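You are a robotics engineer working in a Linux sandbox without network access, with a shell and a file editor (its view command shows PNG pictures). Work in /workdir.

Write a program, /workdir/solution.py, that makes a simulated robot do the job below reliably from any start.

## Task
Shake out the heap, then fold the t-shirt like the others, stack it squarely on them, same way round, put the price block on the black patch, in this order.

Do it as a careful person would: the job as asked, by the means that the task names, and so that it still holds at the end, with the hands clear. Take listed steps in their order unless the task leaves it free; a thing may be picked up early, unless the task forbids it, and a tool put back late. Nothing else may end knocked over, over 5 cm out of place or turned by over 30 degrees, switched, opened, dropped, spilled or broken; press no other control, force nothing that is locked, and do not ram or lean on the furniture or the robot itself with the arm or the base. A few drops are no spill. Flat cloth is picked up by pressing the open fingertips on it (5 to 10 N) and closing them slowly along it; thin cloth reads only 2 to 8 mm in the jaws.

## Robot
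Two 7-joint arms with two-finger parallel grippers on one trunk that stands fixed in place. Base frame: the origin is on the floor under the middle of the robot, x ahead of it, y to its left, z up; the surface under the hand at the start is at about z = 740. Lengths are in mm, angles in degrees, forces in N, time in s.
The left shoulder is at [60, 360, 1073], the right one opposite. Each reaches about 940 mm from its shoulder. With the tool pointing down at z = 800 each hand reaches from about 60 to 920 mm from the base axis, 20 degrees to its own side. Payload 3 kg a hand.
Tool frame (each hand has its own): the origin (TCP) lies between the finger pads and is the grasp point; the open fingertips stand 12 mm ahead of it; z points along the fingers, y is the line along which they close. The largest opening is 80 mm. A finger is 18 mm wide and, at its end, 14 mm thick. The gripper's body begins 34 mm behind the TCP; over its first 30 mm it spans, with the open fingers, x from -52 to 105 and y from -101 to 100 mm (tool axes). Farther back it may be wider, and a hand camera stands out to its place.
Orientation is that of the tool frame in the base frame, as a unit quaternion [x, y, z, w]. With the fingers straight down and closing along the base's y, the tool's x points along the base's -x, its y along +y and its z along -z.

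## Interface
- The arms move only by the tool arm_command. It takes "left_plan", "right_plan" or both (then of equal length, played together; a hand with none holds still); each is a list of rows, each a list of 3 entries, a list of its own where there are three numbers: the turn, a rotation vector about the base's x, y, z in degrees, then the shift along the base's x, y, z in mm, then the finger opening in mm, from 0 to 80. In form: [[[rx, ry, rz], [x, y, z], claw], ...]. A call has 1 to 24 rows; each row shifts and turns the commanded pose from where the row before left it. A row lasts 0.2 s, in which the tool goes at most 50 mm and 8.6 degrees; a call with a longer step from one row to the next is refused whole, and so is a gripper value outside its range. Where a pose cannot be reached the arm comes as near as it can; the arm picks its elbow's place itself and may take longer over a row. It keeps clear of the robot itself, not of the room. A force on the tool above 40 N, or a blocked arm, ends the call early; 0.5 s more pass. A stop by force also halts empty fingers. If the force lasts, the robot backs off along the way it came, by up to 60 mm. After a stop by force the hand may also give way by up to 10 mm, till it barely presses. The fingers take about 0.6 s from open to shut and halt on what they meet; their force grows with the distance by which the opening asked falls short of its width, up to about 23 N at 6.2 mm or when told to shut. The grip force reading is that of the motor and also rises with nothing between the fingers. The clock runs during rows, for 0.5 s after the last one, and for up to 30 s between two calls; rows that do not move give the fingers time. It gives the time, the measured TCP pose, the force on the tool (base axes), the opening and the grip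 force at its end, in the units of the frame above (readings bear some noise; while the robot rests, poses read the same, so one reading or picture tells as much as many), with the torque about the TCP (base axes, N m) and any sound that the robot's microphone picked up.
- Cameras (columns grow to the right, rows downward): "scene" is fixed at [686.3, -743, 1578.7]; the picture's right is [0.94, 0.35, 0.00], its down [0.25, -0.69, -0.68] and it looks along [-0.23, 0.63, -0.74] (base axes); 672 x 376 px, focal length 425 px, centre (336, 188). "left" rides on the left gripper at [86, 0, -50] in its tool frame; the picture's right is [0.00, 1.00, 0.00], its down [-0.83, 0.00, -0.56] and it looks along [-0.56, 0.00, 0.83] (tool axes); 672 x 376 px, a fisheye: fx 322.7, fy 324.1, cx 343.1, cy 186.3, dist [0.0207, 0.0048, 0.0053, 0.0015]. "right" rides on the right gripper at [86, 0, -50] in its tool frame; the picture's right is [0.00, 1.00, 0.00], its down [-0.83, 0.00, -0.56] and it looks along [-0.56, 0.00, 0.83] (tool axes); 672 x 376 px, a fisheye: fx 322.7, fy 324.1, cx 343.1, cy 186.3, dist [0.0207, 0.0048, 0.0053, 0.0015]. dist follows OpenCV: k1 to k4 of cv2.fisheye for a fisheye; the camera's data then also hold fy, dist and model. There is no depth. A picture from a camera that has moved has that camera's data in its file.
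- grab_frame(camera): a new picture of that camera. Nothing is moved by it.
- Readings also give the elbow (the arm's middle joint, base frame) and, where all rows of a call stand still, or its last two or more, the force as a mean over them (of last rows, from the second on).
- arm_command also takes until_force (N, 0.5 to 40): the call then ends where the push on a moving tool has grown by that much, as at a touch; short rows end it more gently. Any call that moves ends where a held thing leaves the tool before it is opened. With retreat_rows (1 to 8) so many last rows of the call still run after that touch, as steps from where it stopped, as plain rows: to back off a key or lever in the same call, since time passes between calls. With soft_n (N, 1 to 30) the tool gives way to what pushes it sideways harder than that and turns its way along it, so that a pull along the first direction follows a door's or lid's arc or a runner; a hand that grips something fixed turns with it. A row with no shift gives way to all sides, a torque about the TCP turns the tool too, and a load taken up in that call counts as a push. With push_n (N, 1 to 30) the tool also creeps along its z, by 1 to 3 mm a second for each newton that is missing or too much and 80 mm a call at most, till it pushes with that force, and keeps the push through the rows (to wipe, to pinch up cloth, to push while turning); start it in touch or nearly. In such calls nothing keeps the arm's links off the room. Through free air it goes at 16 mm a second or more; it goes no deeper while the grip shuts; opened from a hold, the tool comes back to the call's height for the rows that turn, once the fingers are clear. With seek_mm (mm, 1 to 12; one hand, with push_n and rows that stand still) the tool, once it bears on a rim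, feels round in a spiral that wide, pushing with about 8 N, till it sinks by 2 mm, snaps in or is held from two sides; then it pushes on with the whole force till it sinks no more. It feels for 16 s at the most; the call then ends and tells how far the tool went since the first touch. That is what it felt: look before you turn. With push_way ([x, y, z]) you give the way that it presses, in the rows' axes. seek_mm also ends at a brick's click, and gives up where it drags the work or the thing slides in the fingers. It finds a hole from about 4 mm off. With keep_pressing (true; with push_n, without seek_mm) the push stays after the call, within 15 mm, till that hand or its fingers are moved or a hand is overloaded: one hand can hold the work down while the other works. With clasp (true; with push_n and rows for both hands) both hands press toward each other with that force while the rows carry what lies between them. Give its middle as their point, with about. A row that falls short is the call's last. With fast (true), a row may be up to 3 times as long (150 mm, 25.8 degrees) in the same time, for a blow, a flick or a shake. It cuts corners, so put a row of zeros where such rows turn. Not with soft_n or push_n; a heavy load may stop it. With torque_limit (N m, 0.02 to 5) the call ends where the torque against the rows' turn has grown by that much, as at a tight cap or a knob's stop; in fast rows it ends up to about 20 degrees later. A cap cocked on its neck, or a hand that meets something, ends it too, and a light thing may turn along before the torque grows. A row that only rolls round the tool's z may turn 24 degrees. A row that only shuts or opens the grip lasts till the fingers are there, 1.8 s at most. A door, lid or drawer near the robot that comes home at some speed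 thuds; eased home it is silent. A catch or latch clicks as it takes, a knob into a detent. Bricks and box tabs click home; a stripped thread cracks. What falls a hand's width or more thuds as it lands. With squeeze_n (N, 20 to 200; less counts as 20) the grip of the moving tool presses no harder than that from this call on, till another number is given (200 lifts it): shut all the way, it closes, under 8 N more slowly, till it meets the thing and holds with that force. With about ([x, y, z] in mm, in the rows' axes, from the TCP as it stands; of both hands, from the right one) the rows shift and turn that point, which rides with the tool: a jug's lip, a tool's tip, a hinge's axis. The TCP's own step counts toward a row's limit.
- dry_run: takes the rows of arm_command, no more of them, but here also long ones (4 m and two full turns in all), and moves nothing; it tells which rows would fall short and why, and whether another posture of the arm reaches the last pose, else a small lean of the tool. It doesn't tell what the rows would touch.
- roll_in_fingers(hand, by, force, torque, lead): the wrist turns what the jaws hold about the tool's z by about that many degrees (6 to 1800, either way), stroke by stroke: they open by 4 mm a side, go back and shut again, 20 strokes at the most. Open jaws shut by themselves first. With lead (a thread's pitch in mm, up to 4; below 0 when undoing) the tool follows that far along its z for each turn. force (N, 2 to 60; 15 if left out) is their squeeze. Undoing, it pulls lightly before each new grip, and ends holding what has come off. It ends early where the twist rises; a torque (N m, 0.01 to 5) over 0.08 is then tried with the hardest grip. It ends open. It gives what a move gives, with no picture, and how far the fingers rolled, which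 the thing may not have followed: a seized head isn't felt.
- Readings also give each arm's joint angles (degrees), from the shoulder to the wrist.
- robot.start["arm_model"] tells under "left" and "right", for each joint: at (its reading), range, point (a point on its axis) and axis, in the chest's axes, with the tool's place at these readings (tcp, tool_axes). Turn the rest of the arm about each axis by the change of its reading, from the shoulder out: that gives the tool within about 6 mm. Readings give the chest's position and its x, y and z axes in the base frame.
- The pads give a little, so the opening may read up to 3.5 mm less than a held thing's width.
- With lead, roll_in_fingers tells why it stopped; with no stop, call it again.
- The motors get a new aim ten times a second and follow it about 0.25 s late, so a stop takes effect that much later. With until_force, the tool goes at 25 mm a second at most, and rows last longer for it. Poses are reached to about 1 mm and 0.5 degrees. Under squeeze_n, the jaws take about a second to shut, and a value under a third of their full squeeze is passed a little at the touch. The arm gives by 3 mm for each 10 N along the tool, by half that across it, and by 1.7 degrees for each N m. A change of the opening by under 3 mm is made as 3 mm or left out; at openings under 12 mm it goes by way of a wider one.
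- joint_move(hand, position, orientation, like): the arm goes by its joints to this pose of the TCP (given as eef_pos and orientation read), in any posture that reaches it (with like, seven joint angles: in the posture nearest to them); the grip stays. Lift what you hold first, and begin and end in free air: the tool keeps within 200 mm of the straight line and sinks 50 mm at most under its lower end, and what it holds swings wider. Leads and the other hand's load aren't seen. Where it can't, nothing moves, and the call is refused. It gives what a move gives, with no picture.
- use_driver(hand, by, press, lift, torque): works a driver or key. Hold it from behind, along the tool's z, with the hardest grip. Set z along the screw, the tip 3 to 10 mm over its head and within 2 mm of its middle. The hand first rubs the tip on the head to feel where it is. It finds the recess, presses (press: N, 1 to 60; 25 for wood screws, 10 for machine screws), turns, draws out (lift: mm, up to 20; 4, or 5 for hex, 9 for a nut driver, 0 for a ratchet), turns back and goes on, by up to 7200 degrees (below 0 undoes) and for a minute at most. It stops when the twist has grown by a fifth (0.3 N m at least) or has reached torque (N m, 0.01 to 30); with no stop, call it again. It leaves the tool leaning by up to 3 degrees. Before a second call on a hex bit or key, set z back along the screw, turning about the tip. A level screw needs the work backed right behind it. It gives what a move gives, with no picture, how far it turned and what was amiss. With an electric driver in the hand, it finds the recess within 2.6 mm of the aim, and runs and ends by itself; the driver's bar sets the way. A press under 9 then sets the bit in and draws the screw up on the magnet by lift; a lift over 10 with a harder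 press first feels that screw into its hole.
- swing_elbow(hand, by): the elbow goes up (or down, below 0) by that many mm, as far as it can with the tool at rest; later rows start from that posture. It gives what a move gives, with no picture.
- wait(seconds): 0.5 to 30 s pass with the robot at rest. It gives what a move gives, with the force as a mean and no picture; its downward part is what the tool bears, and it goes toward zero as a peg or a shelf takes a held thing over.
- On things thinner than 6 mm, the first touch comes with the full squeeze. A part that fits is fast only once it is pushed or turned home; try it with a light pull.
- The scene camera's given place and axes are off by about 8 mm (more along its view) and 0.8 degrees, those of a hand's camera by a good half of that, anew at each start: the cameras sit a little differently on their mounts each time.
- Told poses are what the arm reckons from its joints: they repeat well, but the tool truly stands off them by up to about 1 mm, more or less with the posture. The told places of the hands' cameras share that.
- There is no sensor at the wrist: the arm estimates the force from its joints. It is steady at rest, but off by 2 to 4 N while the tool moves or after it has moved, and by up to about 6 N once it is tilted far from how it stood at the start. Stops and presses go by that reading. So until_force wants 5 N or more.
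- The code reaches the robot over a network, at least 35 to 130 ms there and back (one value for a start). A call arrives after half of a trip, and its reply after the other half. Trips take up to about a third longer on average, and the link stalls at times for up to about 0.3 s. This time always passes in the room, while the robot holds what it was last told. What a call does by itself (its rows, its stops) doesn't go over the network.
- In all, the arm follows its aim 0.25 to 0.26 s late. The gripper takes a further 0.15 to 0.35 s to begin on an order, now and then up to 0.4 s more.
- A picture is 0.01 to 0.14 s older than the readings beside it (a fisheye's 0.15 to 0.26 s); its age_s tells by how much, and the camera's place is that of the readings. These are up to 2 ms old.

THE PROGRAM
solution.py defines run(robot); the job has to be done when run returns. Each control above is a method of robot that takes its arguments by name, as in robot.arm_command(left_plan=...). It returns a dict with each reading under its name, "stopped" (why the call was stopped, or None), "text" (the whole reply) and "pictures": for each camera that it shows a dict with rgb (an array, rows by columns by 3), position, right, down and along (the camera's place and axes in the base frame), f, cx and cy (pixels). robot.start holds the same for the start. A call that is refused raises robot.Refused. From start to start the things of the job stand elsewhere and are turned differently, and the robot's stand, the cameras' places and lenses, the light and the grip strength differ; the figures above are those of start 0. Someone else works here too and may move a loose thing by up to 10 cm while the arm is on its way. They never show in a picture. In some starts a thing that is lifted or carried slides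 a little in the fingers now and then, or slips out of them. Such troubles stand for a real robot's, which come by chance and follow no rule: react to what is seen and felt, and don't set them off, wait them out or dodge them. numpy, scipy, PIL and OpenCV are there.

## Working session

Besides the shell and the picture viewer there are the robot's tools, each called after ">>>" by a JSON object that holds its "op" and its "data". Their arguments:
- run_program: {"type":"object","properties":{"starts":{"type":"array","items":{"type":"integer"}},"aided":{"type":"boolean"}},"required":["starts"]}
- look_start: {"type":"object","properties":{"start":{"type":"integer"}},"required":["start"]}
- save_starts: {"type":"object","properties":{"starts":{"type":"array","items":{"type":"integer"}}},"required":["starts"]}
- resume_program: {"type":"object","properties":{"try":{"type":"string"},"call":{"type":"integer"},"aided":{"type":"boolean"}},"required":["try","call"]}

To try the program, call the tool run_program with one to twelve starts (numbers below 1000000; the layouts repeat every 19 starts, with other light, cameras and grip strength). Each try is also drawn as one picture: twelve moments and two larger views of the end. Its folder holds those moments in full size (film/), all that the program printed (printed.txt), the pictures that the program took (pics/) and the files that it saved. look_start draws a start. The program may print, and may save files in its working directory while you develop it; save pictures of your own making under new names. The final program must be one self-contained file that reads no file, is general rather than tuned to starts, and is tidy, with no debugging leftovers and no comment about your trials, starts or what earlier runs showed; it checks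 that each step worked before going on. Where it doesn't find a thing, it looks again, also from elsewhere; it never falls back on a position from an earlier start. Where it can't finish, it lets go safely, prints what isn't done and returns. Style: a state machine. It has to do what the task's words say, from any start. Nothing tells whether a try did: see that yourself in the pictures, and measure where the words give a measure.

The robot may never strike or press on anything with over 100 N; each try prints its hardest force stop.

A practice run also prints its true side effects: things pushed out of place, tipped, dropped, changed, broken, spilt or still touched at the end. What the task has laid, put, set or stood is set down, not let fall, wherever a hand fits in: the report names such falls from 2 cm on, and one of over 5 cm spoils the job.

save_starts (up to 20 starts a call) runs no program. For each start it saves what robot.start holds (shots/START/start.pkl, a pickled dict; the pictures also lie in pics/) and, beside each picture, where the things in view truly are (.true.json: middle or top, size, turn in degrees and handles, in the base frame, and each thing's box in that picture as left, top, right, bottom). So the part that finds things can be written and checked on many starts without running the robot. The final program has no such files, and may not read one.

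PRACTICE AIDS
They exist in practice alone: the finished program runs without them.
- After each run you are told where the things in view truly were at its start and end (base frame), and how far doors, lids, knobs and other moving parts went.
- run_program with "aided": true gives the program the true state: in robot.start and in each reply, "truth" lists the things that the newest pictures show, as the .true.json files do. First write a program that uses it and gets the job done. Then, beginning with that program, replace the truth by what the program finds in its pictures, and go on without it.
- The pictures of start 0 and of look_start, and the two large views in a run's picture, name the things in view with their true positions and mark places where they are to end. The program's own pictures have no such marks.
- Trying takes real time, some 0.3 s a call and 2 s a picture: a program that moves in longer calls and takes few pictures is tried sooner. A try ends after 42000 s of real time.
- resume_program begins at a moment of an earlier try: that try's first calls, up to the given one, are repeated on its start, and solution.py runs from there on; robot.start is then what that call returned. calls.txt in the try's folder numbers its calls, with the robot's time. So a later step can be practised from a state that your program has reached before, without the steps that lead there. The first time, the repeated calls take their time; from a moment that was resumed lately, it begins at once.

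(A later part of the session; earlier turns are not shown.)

```bash
cd /workdir && cat dev/b.sh && cat dev/sub.py && cat dev/t.py && cat dev/mock.py
```

```text
#!/bin/bash
cd /workdir
if [ "$1" = final ]; then cat src/*.py | grep -v '^ *log(' > solution.py; else cat src/*.py dev/hook.py "$@" > solution.py; fi
python3 -m py_compile solution.py
def sub(f, a, b, n=1):
    s=open(f).read(); assert s.count(a)==n, (f, a, s.count(a)); open(f,'w').write(s.replace(a,b))
H='src/10_head.py'; V='src/20_vision.py'; P='src/30_plan.py'; A='src/40_arms.py'; J='src/50_job.py'
exec(open('/workdir/dev/mock.py').read())
import re
def seq(job,robot,R,state,first=0):
    fs=sorted(glob.glob(f'/workdir/runs/{R}/v_[0-9]*_{state}.pkl')); fs=[f for f in fs if re.search(rf'v_\d+_{state}',f) and 'dist' in load(f)['pic']][first:]; it=iter(fs)
    def g(camera):
        D=load(next(it,fs[-1])); job.arms.mount_errors={h:D['mount'] for h in HANDS}; return {'pictures':{camera:D['pic']}}
    robot.grab_frame=g
def step(s):
    print(s.__name__); n=s(); print('  ->',n and n.__name__); return n
R='048_start120'
job,robot=job_at(R,'check_sides',-1); seq(job,robot,R,'check_sides',-1); job.foldings=1; s=step(job.check_sides); s=step(s); step(s)
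job,robot=job_at(R,'stack',0); seq(job,robot,R,'stack'); step(job.stack); seq(job,robot,R,'check_stack'); s=step(job.check_stack); step(s)
job,robot=job_at(R,'place_block'); seq(job,robot,R,'place_block'); robot.held=49; step(job.place_block); seq(job,robot,R,'check_block'); step(job.check_block)
for i in range(4):
    job,robot=job_at(R,'check_spread',i); seq(job,robot,R,'check_spread',i); step(job.check_spread)
#!/usr/bin/env python3
"""a kinematic mock: runs the states on stored pictures, to catch slips of the pen"""
import sys,glob,pickle
def log(*a): print('   ',*a)
exec(''.join(open(f).read() for f in sorted(glob.glob('/workdir/src/*.py'))))
np.set_printoptions(precision=0, suppress=True, linewidth=200)
load=lambda f: pickle.load(open(f,'rb'))
class Robot:
    class Refused(Exception): pass
    def __init__(s): s.start=load('/workdir/shots/2/start.pkl'); s.r=dict(s.start); s.pic=None; s.held=5
    def wait(s, seconds): pass
    def dry_run(s,**k): return {'text':'ok'}
    def arm_command(s,**k):
        r=s.r=dict(s.r); r['stopped']=None
        for h in HANDS:
            for turn,shift,claw in k.get(h+'_plan',[]):
                r[h+'_eef_pos']=(np.array(r[h+'_eef_pos'])+shift).tolist(); r[h+'_orientation']=(Rotation.from_rotvec(turn,degrees=True)*Rotation.from_quat(r[h+'_orientation'])).as_quat().tolist(); r[h+'_width']=max(claw,s.held)
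        print('      go',*[(h[0],np.round(r[h+'_eef_pos']).astype(int).tolist(),len(k[h+'_plan'])) for h in HANDS if h+'_plan' in k]); return r
    def grab_frame(s,camera): return {'pictures':{camera:s.pic['pic']}}
def job_at(run,state,i=0):
    robot=Robot(); job=Job(robot); d=load(sorted(glob.glob(f'/workdir/runs/{run}/job_*_{state}.pkl'))[i]); F=lambda k: d[k] and Frame(*d[k])
    job.board,job.work,job.shirt,job.pile=F('board'),F('work'),F('shirt'),F('pile'); job.layout=Layout(d['edges'],F('home'),F('block')); job.calibrated=True; job.cloth=True
    return job,robot
def show(job,robot,run,tag):
    robot.pic=load(glob.glob(f'/workdir/runs/{run}/v_{tag}*.pkl')[0]); job.arms.mount_errors={h:robot.pic['mount'] for h in HANDS}
Cloth.still_shows=lambda *a: True
```

```bash
cd /workdir && cat src/50_job.py
```

```text
# ---------------------------------------------------------------- the job

STEPS = ('shake out the heap', 'fold the t-shirt', 'stack it on the pile', 'put the price block on the patch')
MOST_VISITS, MOST_TROUBLES = 60, 10     # for any one state
# The path of a fold, as (share of the way, share of the height).
ARC = ((.12, .48), (.3, .84), (.5, 1), (.7, .85), (.88, .5), (1, 0))
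# How far the shirt hangs from two corners, and how far ahead of its middle these are laid.
BY_THE_CUFFS, BY_THE_HEM = (300, -125), (370, 182)
SLEEVE_FOLD = 94        # a sleeve is turned over a line this far from the shirt's middle,
SLEEVE_SHIFT = 15       # and set down this much nearer to the collar
HEM_TARGET = (182, 28)  # where a corner of the hem is set down
LAY_END = 24            # the fingers hold the folded shirt this far inside its fold,
SHOULDER_DROP = 172     # and its shoulders hang this far below them
ROLL_TILTS = (-36, 18)  # tilting the fingers from one to the other rolls the block toward the robot


class Job:
    """A state machine: each state looks, acts, and returns the state that comes next."""

    def __init__(self, robot):
        self.arms = Arms(robot)
        self.layout = None      # the table, the board's home and the block
        self.board = None       # where the board stands now
        self.work = None        # where the shirt is spread
        self.picture = None     # the last look
        self.cloth = None       # the shirt as last seen
        self.shirt = None       # its middle, heading away from the collar
        self.grabs = {}         # for each hand, the corner that it takes next
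        self.hanging = None     # how far the shirt hangs from these corners
        self.side = 1           # the side of the shirt that is turned in next
        self.misses = []        # corners that were reached for and not lifted
        self.pile = None
        self.bare_pile = None   # the pile as it looked without the shirt
        self.block_fell = False
        self.calibrated = False
        self.foldings = self.tucks = self.slides = 0
        self.done = 0           # how many of the STEPS are done
        self.given_up = False
        self.visits, self.troubles = Counter(), Counter()
        self.after_trouble = {self.calibrate: self.check_spread, self.draw_out: self.check_spread, self.shake_out: self.check_spread,
                              self.fold_corner: self.check_sides, self.fold_sleeve: self.check_sides, self.fold_half: self.check_sides,
                              self.stack: self.find_packet}

    def run(self, state):
        while state:
            self.visits[state] += 1
            if self.visits[state] <= MOST_VISITS and self.troubles[state] < MOST_TROUBLES:
                state = self.attempt(state)
            elif self.layout and not self.given_up:
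                self.given_up, state = True, self.return_board
            else:
                break
        self.attempt(self.park)
        if self.layout and not self.board_is_home(40):
            print('Not done: slide the board back to its place')
        print('\n'.join('Not done: ' + step for step in STEPS[self.done:]) or 'Done')

    def attempt(self, state):
        try:
            return state()
        except (Trouble, ValueError, self.arms.robot.Refused) as trouble:   # ValueError: an outline that can't be measured
            print(f'{state.__name__}: {trouble}')
            self.troubles[state] += 1
            self.let_go()
            return self.after_trouble.get(state, state)

    def let_go(self):
        """Bring down what the hands hold, open them and lift them clear."""
        arms = self.arms
        holding = [hand for hand in HANDS if arms.reading[hand + '_gripper_force'] > 8]

        def carry_back():
            middle = np.mean([arms.position(hand) for hand in holding], axis=0)
            if middle[2] > 880:
                arms.shift(holding, at(self.work.origin, min(middle[2], 1050)) - middle)
                arms.to({hand: Pose(at(arms.position(hand), 850), lean=UPRIGHT) for hand in holding}).go()

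        def set_down():
            arms.to({hand: Pose(at(arms.position(hand), 762)) for hand in holding}, 4).go(until_force=8)
        steps = [carry_back, set_down, lambda: arms.grip(holding, 70).go()] if holding else []
        steps += [lambda: arms.rise(HANDS, 880).go(), lambda: arms.to({LEFT: self.resting(LEFT)}).go(),
                  lambda: arms.to({RIGHT: self.resting(RIGHT)}).go(), arms.straighten]
        for step in steps:
            arms.forget()
            with suppress(Trouble, arms.robot.Refused):
                step()
        arms.forget()

    def slack(self):
        """By how much the checks of the fold are eased, once it has been tried several times."""
        return np.clip(3 * (self.foldings - 2), 0, 10)

    # -------- looking

    def resting(self, hand):
        """A pose out of the way of the other hand."""
        angle = SIDE[hand] * np.clip(5 + SIDE[hand] * self.work.origin[1] / 9, 0, 35) if self.work else 0
        return Pose(at(SHOULDER[hand][:2] + way(angle) * 550, 940), angle, UPRIGHT, 80)

    def bring(self, hand, pose):
        """Gather the moves that take a hand to a pose in free air, and the other one out of its way."""
        return self.arms.rise(HANDS, 880).to({hand: pose, OTHER[hand]: self.resting(OTHER[hand])})

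    def look(self, target, height, hand=None, turn=0):
        hand = hand or nearer_hand(target)
        self.bring(hand, looking(hand, target, height, self.layout, turn)).go()
        self.arms.straighten()
        self.picture = self.arms.picture(hand)
        return self.picture

    def cloth_in(self, picture, near, z=TABLE_Z + 4):
        """The shirt in a picture, as against the pile."""
        view, camera = TopView(picture, near, z), picture.position
        at_pile_height = camera[:2] + (view.xy - camera[:2]) * (camera[2] - PILE_Z + 12) / (camera[2] - z)
        return Cloth(view, self.board.moved(PILE_ON_BOARD).distance(FOLDED, at_pile_height) > 25)

    def see_cloth(self, height, z=TABLE_Z + 4):
        """Look at the shirt; if it is missing or cut off, look again from elsewhere."""
        near, places = self.shirt.origin, [self.work.point(*offset) for offset in ((0, 0), (0, 250), (0, -250), (200, 0))]
        for attempt in range(5):
            try:
                self.cloth = self.cloth_in(self.look(near, min(height + 50 * attempt, 580)), near, z)
            except Trouble:
                near = places[attempt % 4]
                continue
            near = self.cloth.centre
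            if self.cloth.whole or attempt > 2:
                return self.cloth
        raise Trouble('the shirt is not to be seen')

    def search(self, find, near, height, what):
        """Look for a thing at a place, then round it; once found, look straight at it."""
        for offset in ((0, 0), (120, 0), (0, 150), (0, -100), (200, 250)):
            place = near + offset
            found = find(self.look(place, height + (100 if any(offset) else 0), RIGHT), place)
            if found and (any(offset) or norm(found.origin - place) > 60):
                found = find(self.look(found.origin, height, RIGHT), found.origin)
            if found:
                return found
        raise Trouble(f'the {what} is not to be seen')

    def see_board(self):
        """Find the board, and note where the block stands if it shows as well."""
        self.board = self.search(find_board, self.board.point(40), 380, 'board')
        if self.layout:
            self.layout.block = find_block(self.picture, self.layout.block.origin, 150) or self.layout.block
        return self.board

    def see_block(self):
        self.layout.block = self.search(self.block_in, self.layout.block.origin, 280, 'price block')
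        return self.layout.block

    def block_in(self, picture, near):
        priced = not self.block_fell
        return find_block_on_board(picture, self.board, priced) or find_block(picture, near, priced=priced)

    def see_packet(self):
        """The length of the folded shirt, or None if it is not folded neatly."""
        cloth, slack = self.see_cloth(350, TABLE_Z + 16), self.slack() + (4 if self.done == 2 else 0)
        self.shirt, length, width = bounding_frame(cloth.points, self.shirt.angle)
        neck = self.cloth_in(self.picture, self.shirt.origin).neck(self.shirt)
        log('PACKET', self.shirt.origin, round(self.shirt.angle), round(length), round(width), 'fill', round(cloth.area / length / width, 2), 'neck', self.shirt.local(neck))
        in_size = abs(length - 200) < 23 + slack and abs(width - 183) < 22 + slack
        square = cloth.area > (length - 16 - slack) * (width - 16) and abs(self.shirt.local(neck)[1]) < 13 + slack
        return length if in_size and square else None

    def see_shoulders(self, hands):
        """How far to the left the shoulders of the folded shirt are, as it hangs by its fold from this frame."""
        shoulders = []
        for hand, side in SIDE.items():
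            view = TopView(self.arms.picture(hand), hands.origin, self.arms.position(hand)[2] - SHOULDER_DROP, 160, step=1)
            green = ndi.binary_opening(view.seen & (view.green > .25) & (hands.distance((-80, 80, 130), view.xy) < 0))
            if not green.any():
                raise Trouble('the shirt does not hang from the hands')
            points = hands.local(view.xy[green])
            shoulders.append(points[np.argmax(points @ (.5, side)), 1])
        log('SKEW', [round(float(s), 1) for s in shoulders])
        return np.mean(shoulders)

    def see_pile(self, z):
        centre = self.board.point(PILE_ON_BOARD)
        view = TopView(self.look(centre, 380, RIGHT), centre, z, 220)
        return Cloth(view, self.board.distance(BOARD, view.xy) < 45)

    # -------- handling cloth

    def pinch(self, goals, z=752):
        """Press open fingertips on the cloth and shut them. goals are poses with level positions."""
        arms, low = self.arms, {}
        for hand, goal in goals.items():
            lean = reaching(hand, at(goal.position, z), goal.lean)
            drop = abs(lean @ way(goal.yaw + 90)) * (goal.opening / 2 + 6) + abs(lean @ way(goal.yaw)) * 6
            low[hand] = Pose(at(goal.position, z + math.radians(drop)), goal.yaw, lean, goal.opening)
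        arms.to({hand: lifted(pose, 110) for hand, pose in low.items()}).go()
        if not self.cloth.still_shows(arms.picture(hand), goal.position):
            raise Trouble('the shirt has moved')
        for above, pace in ((55, 45), (18, 12), (0, 5)):
            arms.to({hand: lifted(pose, above) for hand, pose in low.items()}, pace)
        arms.grip(goals, 0).go()
        self.check_hold(goals)

    def check_hold(self, hands):
        if any(self.arms.width(hand) < .8 for hand in hands):
            raise Trouble('the cloth is not in the fingers')

    def corner_pose(self, corner, near_yaw):
        """The pose for pinching a corner of the cloth."""
        inward = self.cloth.inward(corner)
        return Pose(corner + 10 * inward, jaw_yaw(inward, near_yaw), 3 * inward, 36)

    def pinch_edge(self, hand, point, inward):
        """Pinch the cloth with one hand, the jaws closing along inward."""
        goal = Pose(point, jaw_yaw(inward, bearing(hand, point) - 20 * SIDE[hand]), 3 * inward, 36)
        self.bring(hand, goal._replace(position=at(point, 900)))
        self.pinch({hand: goal})

    def far_ends(self, least_apart):
        """For each hand, a point just inside its end of the far edge of the folded shirt."""
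        ahead, left = self.shirt.local(self.cloth.points).T
        end, points = left[ahead > ahead.max() - 50], {}
        for hand, side in SIDE.items():
            across = (end.max() + end.min() + side * max(np.ptp(end) - 28, least_apart)) / 2
            edge = ahead[np.abs(left - across) < 12].max(initial=ahead.max() - 40)
            points[hand] = self.shirt.point(edge - 12, across)
        return points

    def pinch_side_by_side(self, points, z, opening, splay):
        """Pinch the far edge of the folded shirt with both hands."""
        shirt = self.shirt
        goals = {hand: Pose(points[hand], shirt.angle - 90 * side, -4 * shirt.ahead - splay[hand] * side * shirt.left, opening)
                 for hand, side in SIDE.items()}
        self.arms.rise(HANDS, 900).to({hand: goal._replace(position=at(goal.position + 70 * SIDE[hand] * shirt.left, 930))
                                       for hand, goal in goals.items()})
        self.pinch(goals, z)

    def lift_packet(self, neck):
        """Lift the folded shirt by its fold. Gives half the hands' distance, and the angle by which it hangs to the left."""
        arms, ends = self.arms, self.far_ends(150)
        fold = Frame((ends[LEFT] + ends[RIGHT]) / 2, heading(ends[LEFT] - ends[RIGHT]) - 90)
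        half = norm(ends[LEFT] - fold.origin) + 2
        self.pinch_side_by_side(ends, 755, 40, {**SPLAY, RIGHT: 0})     # the pile is on the right
        bulkier = arms.width(LEFT) - arms.width(RIGHT)                  # it hangs toward the hand that gathers more cloth
        for back, z in ((20, 830), (60, 895), (100, 945), (100, 1020)):
            arms.to(abreast(fold.moved(-back), half, z, 0), 30)
        arms.go()
        arms.robot.wait(seconds=1)                                      # lets it stop swinging
        log(arms.robot.grab_frame(camera='scene') and '')
        aside = self.see_shoulders(fold.moved(-100)) + .45 * fold.local(neck)[1] + 3.5 * bulkier + 1
        return half, np.clip(math.degrees(aside / SHOULDER_DROP), -7, 7)

    def turn_over(self, targets, z, rise, comb):
        """Carry pinched cloth in an arc to level targets, tilting the fingers with it, and let it go there."""
        arms = self.arms
        starts = {hand: arms.aim[hand] for hand in targets}
        onward = {hand: unit(targets[hand] - starts[hand].position[:2]) for hand in targets}
        for share, height in ARC:
            arms.to({hand: Pose(start.position + share * (at(targets[hand], z) - start.position)
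                                + (0, 0, height * rise * norm(targets[hand] - start.position[:2]) / 2),
                                lean=start.lean - onward[hand] * share * (18 + start.lean @ onward[hand]))
                     for hand, start in starts.items()}, 35)
        arms.go()
        self.check_hold(targets)
        self.release({hand: at(comb * direction, 0) for hand, direction in onward.items()})

    def release(self, strokes, opening=20):
        """Open the fingers and stroke the pinched edge flat with them."""
        self.arms.grip(strokes, opening)
        goals = {}
        for hand, stroke in strokes.items():
            onward, lean = unit(stroke[:2]), self.arms.aim[hand].lean
            goals[hand] = Pose(self.arms.position(hand) + stroke, lean=lean - onward * (lean @ onward))
        self.arms.to(goals, 14).shift(strokes, vec(0, 0, 70)).go()

    # -------- moving the board
< truncated lines 276-440 >
...r_hand(point), point)
            return (norm(point - cloth.centre) - 200 * bluntness + 50 * is_cuff - 3 * max(0, reach - 800, 330 - reach)
                    - 3 * max(0, 15 - self.layout.on_table(point)))
        for point, _ in sorted(cloth.corners(.5), key=merit, reverse=True):
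            self.grabs = {LEFT if 330 < span(LEFT, point) < 830 else RIGHT: point}
            if self.fresh_grabs():
                return self.draw_out
        raise Trouble('the shirt shows no corner to take')

    def fresh_grabs(self):
        """Whether the chosen corners have not been missed too often."""
        return all(sum(norm(corner - missed) < 15 for missed in self.misses) < 2 for corner in self.grabs.values())

    def turn_face_down(self, hem):
        """The shirt lies face up: have one hand draw it out by the cuff on the other hand's side."""
        cuffs = {hand: self.cloth.tip(-SIDE[hand] * hem.left - .4 * hem.ahead) for hand in HANDS}
        hand = min(HANDS, key=lambda hand: span(hand, cuffs[hand]))
        self.grabs = {hand: cuffs[hand]}
        return self.draw_out if self.fresh_grabs() else self.take_one()

    def draw_out(self):
        """Draw the shirt out by one corner, take its far end with the other hand, and shake it."""
        arms, work, [(hand, corner)] = self.arms, self.work, self.grabs.items()
        other, side = OTHER[hand], SIDE[hand]
        self.misses.append(corner)
        inward = self.cloth.inward(corner)
        self.pinch_edge(hand, corner + 10 * inward, inward)
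        arms.to({hand: Pose(at(corner * .8 + work.point(20, -130 * side) * .2, 980), lean=UPRIGHT)})
        free = self.layout.in_the_open(work.moved(20, -125 * side), 25)
        for point, z in ((free.point(0, 25 * side), 1080), (free.point(0, 25 * side), 1230), (free.point(0, -25 * side), 1190),
                         (work.point(20, -70 * side), 1080), (work.point(20, 210 * side), 830), (work.point(20, 270 * side), 790)):
            arms.to({hand: Pose(at(point, z), work.angle - 50 * side, UPRIGHT)})
        arms.to({other: looking(other, work.point(20, -130 * side), 350, self.layout)}).go()
        self.shirt = work
        self.check_hold([hand])
        self.cloth = self.cloth_in(arms.picture(other), work.origin)
        tip = self.cloth.tip(-work.left * side)
        if not 260 < norm(tip - arms.position(hand)[:2]) < 500:
            raise Trouble('the shirt is not drawn out')
        self.pinch({other: self.corner_pose(tip, work.angle + 45 * side)})
        return self.shake_and_lay(BY_THE_CUFFS)

    def shake_out(self):
        """Take the shirt by two corners and shake it."""
        work = self.work
        goals = {hand: self.corner_pose(corner, work.angle - 30 * SIDE[hand]) for hand, corner in self.grabs.items()}
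        self.misses += self.grabs.values()
        self.arms.to({hand: goal._replace(position=at(goal.position + SIDE[hand] * 50 * work.left, 950)) for hand, goal in goals.items()})
        self.pinch(goals)
        return self.shake_and_lay(self.hanging)

    def shake_and_lay(self, hanging):
        """Stretch the cloth between the hands, shake it, and lay it by drawing it over the table."""
        arms, work, (length, end) = self.arms, self.work, hanging
        across = (arms.position(LEFT) - arms.position(RIGHT))[:2]
        turn, half, onward = wrap(work.angle + 90 - heading(across)), norm(across) / 2, np.sign(end)
        yaws = {hand: work.angle + side * np.clip(side * (arms.aim[hand].yaw + turn - work.angle), -90, 45) for hand, side in SIDE.items()}

        def both(frame, z):
            return {hand: Pose(at(frame.point(0, side * half), z), yaws[hand], UPRIGHT) for hand, side in SIDE.items()}
        top, free = TABLE_Z + length + 12, self.layout.in_the_open(work, half)
        self.shirt, self.misses = work, []
        arms.rise(HANDS, 900).to(both(free, 1060)).to(both(free, top + 50)).go()
        self.check_hold(HANDS)
        for _ in range(2):
            arms.to(both(free, top + 120), 140).grip(HANDS, 0).to(both(free, top + 40), 140).grip(HANDS, 0)
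        arms.go(fast=True)
        self.check_hold(HANDS)
        for back, z in ((length + 35, top + 10), (length - 15, top - 80), (70, 800), (0, 768)):
            arms.to(both(work.moved(end - onward * back), z))
        arms.go()
        self.release({hand: at(12 * onward * work.ahead, 7) for hand in HANDS}, 40)
        return self.check_spread

    # -------- states: folding

    def check_sides(self):
        cloth = self.see_cloth(470, TABLE_Z + 6)
        moved = norm(cloth.fit_collar(self.shirt).origin - self.shirt.origin)
        log('SIDES', self.shirt.local(cloth.fit_collar(self.shirt).origin), [(a, *[int(x) for x in cloth.sides(self.shirt, a)]) for a in range(-150, 200, 55)])
        return self.next_fold() if moved < 45 and self.tucks < 9 else self.check_spread

    def next_fold(self):
        """Choose what still has to be turned in: first the corners of the hem, then the sleeves."""
        self.tucks += 1
        ahead, left = self.shirt.local(self.cloth.points).T
        for state, part, widest in ((self.fold_corner, ahead > ahead.max() - 40, 112), (self.fold_sleeve, ahead < 15, 128)):
            for side in (1, -1):
                if (side * left[part]).max() > widest:
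                    self.side = side
                    return state
        return self.check_strip

    def fold_corner(self):
        """Turn a corner of the hem over the back. Only its very edge is taken, or the cloth would pleat."""
        shirt, side = self.shirt, self.side
        points = shirt.local(self.cloth.points) * (1, side)
        far, wide = points[norm(points - points[np.argmax(points.sum(1))]) < 25].max(0)
        point = shirt.point(far - 11, side * (wide - 6))
        hand = nearer_hand(point)
        self.pinch_edge(hand, point, -side * shirt.left)
        self.turn_over({hand: shirt.point(HEM_TARGET[0], side * HEM_TARGET[1])}, 764, .75, 18)
        return self.check_sides

    def fold_sleeve(self):
        """Turn a sleeve over the back, which takes the side of the shirt along."""
        cloth, side = self.cloth, self.side
        shirt, hand = cloth.fit_collar(self.shirt), LEFT if side > 0 else RIGHT
        ahead, left = shirt.local(cloth.points).T
        tip = cloth.points[np.argmax(np.where(ahead < 15, side * left - .3 * ahead, -1e3))]
        self.pinch_edge(hand, tip + 10 * cloth.inward(tip), -side * shirt.left)
        ahead, left = shirt.local(self.arms.position(hand)[:2])
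        self.turn_over({hand: shirt.point(ahead - SLEEVE_SHIFT, 2 * SLEEVE_FOLD * side - left)}, 767, .9, 28)
        return self.check_sides

    def check_strip(self):
        """Go on if the sides lie straight and as wide as the pile, with the collar in the middle."""
        cloth = self.cloth
        self.shirt, width = cloth.fit_strip(self.shirt)
        ahead, left = self.shirt.local(cloth.points).T
        collar_aside = abs(self.shirt.local(cloth.fit_collar(self.shirt).origin)[1])
        hem_width = np.ptp(cloth.sides(self.shirt, ahead.max() - 30))
        log('STRAIGHT', self.shirt.origin, round(self.shirt.angle, 1), round(width), [(a, *[int(x) for x in cloth.sides(self.shirt, a)]) for a in range(-150, 200, 55)], round(ahead.max()), 'collar', round(collar_aside), 'hem', round(hem_width))
        in_size = abs(width - 177) < 16 + self.slack() and 140 < ahead.max() < 225
        straight = np.abs(left).max() < 110 and hem_width > 110 and collar_aside < 14 + self.slack()
        return self.fold_half if in_size and straight else self.check_spread

    def fold_half(self):
        """Bring the hem up to the collar."""
        shirt, ends = self.shirt, self.far_ends(112)
        half = norm(ends[LEFT] - ends[RIGHT]) / 2
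        self.pinch_side_by_side(ends, 753, 36, {LEFT: 15, RIGHT: 15})
        self.turn_over({hand: shirt.point(-149, side * half) for hand, side in SIDE.items()}, 772, .85, 28)
        self.shirt = shirt.moved(-95)
        return self.check_packet

    def check_packet(self):
        if not self.see_packet():
            return self.check_spread if self.board_is_home(30) else self.take_off
        self.done, self.slides = 2, 0
        if not self.visits[self.fetch_board]:
            self.layout.home = self.see_board()
        self.see_block()
        return self.fetch_board

    # -------- states: stacking

    def fetch_board(self):
        """Slide the board, stop by stop, to where both hands reach the pile."""
        self.see_board()
        margin = self.layout.stacking_margin(self.board, self.shirt)
        log('BOARD', self.board.origin, round(self.board.angle, 1), round(margin), round(gap(self.board, BOARD, self.shirt, FOLDED)), round(gap(self.board, BOARD, self.layout.block, BLOCK)))
        if margin > 3 - 3 * self.slides:
            return self.stack
        self.slide_board(self.layout.toward_stand(self.board, self.shirt), False)
        return self.fetch_board

    def stack(self):
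        """Lift the folded shirt by its fold with both hands, and draw it onto the pile from beyond."""
        arms = self.arms
        self.bare_pile = self.see_pile(PILE_Z - 12)
        self.pile = bounding_frame(self.bare_pile.points, self.board.angle)[0]
        log('PILE', self.pile.origin, round(self.pile.angle, 1))
        packet = self.see_packet()
        if not packet:
            return self.take_off
        length, neck = packet
        half, skew = self.lift_packet(neck)
        end = LAY_END - length / 2
        course = self.pile.moved(end, 0, -skew).moved(-end)
        beyond = 120 + min(0, *(910 - span(hand, course.point(120, side * half)) for hand, side in SIDE.items()))
        arms.to(abreast(course.moved(40), half, 1025, 15), 30).to(abreast(course.moved(beyond), half, 1015, 30), 20).go()
        self.check_hold(HANDS)
        log(arms.robot.grab_frame(camera='scene') and '')
        for ahead, z, tilt in ((beyond, 965, 30), (60, 918, 25), (0, 872, 19), (-55, 832, 14), (end, 814, 12)):
            arms.to(abreast(course.moved(ahead), half, z, tilt), 20)
        arms.go()
        log(arms.robot.grab_frame(camera='scene') and '')
        self.release({hand: at(-15 * course.ahead, 8) for hand in HANDS})
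        return self.check_stack

    def find_packet(self):
        """Stacking broke off: go on from where the shirt lies now."""
        if self.bare_pile and not self.see_pile(PILE_Z - 12).prints_alike(self.bare_pile):
            return self.check_stack
        return self.check_packet if self.troubles[self.stack] % 2 else self.take_off

    def check_stack(self):
        """Go on if nothing overhangs the pile, and collar and print lie where they do on the others."""
        cloth, pile = self.see_pile(PILE_Z + 4), self.pile
        overhang = (np.abs(pile.local(cloth.points)) - FOLDED[1:]).max()
        print_at = pile.local(cloth.view.xy[cloth.print].mean(0)) if cloth.print_area > 1200 else vec(999, 999)
        neck_at = pile.local(cloth.neck(pile.moved(turn=180)))
        log('STACK', pile.local(cloth.points).min(0), pile.local(cloth.points).max(0), 'print', cloth.print_area, print_at, 'neck', neck_at)
        if max(overhang, *np.abs(print_at - PRINT_ON_PILE), *np.abs(neck_at - NECK_ON_PILE)) > 15 + self.slack():
            return self.take_off
        self.done, self.slides = 3, 0
        return self.return_board

    def take_off(self):
        """Carry a badly laid shirt back to the work place, to begin again."""
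        arms, work = self.arms, self.work
        point = self.see_board().point(PILE_ON_BOARD)
        with suppress(Trouble):
            between_them = (point + work.origin) / 2
            cloth = self.cloth_in(self.look(between_them, 520, RIGHT), between_them)
            point = cloth.view.xy[np.unravel_index(np.argmax(ndi.distance_transform_edt(cloth.mask)), cloth.mask.shape)]
        self.done, self.slides, self.shirt = 0, 0, work
        self.bring(RIGHT, Pose(at(point, 870), bearing(RIGHT, point) + 90, UPRIGHT, 56)).go()
        arms.to({RIGHT: Pose(at(point, 752))}, 4).go(until_force=8)
        arms.grip([RIGHT], 36).grip([RIGHT], 18).grip([RIGHT], 0).go(push_n=8)
        arms.to({RIGHT: Pose(at(point, 1060))}).go()
        self.check_hold([RIGHT])
        for z in (1060, 850, 795):
            arms.to({RIGHT: Pose(at(work.point(-30, 50), z))})
        arms.grip([RIGHT], 60).go()
        return self.return_board

    def return_board(self):
        self.see_board()
        log('HOME', self.layout.home.local(self.board.point(BOARD_MIDDLE)) - (120, 0), round(self.board.angle - self.layout.home.angle, 1))
        if not self.board_is_home(min(20 + 2 * self.slides, 36)):
            self.slide_board(self.layout.route(self.board, self.layout.home, None)[0], True)
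            return self.return_board
        return None if self.given_up else self.place_block if self.done == 3 else self.check_spread

    # -------- states: the price block

    def place_block(self):
        if self.block_fell:
            return self.right_block
        self.move_block(self.see_block(), self.board.moved(-3))
        return self.check_block

    def right_block(self):
        """The block has left the fingers: take it to a free spot, and roll it till the price shows on top and in front."""
        block, spot = self.see_block(), Frame(self.work.point(0, -170), (self.work.angle + self.board.angle) / 2)
        if norm(block.origin - spot.origin) > 40:
            self.move_block(block, spot)
            return self.right_block
        facing = Frame(block.origin, jaw_yaw(block.ahead, spot.angle))
        self.arms.to({RIGHT: Pose(at(facing.point(-60), 870), facing.angle, UPRIGHT)}).go()
        picture, along = self.arms.picture(RIGHT), at(20 * facing.left, 0)
        on_top = price_shows(picture, at(facing.origin, TABLE_Z + BLOCK_HEIGHT), along, at(8 * facing.ahead, 0))
        in_front = price_shows(picture, at(facing.point(-BLOCK[2]), TABLE_Z + BLOCK_HEIGHT / 2), along, vec(0, 0, 8))
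        log('FACES', on_top, in_front)
        if on_top and (in_front or self.visits[self.right_block] > 8):
            self.block_fell = False
            return self.place_block
        self.move_block(block, spot, ROLL_TILTS[::-1] if in_front else ROLL_TILTS)
        return self.right_block

    def check_block(self):
        block = self.see_block()
        self.board = find_board(self.picture, self.board.origin) or self.board
        log('BLOCK', self.board.local(block.origin), round(wrap(block.angle - self.board.angle, 180)))
        if max(self.board.distance(PATCH, corner) for corner in block.corners(BLOCK)) > 3:
            return self.place_block if self.board.distance(BOARD, block.origin) < 15 else self.return_board
        self.done = 4
        log(self.look(self.board.point(150), 300, RIGHT) and '')
        return None

    def park(self):
        self.arms.rise(HANDS, 880).to({hand: self.resting(hand) for hand in HANDS}).go()


def run(robot):
    job = Job(robot)
    job.run(job.survey)
```

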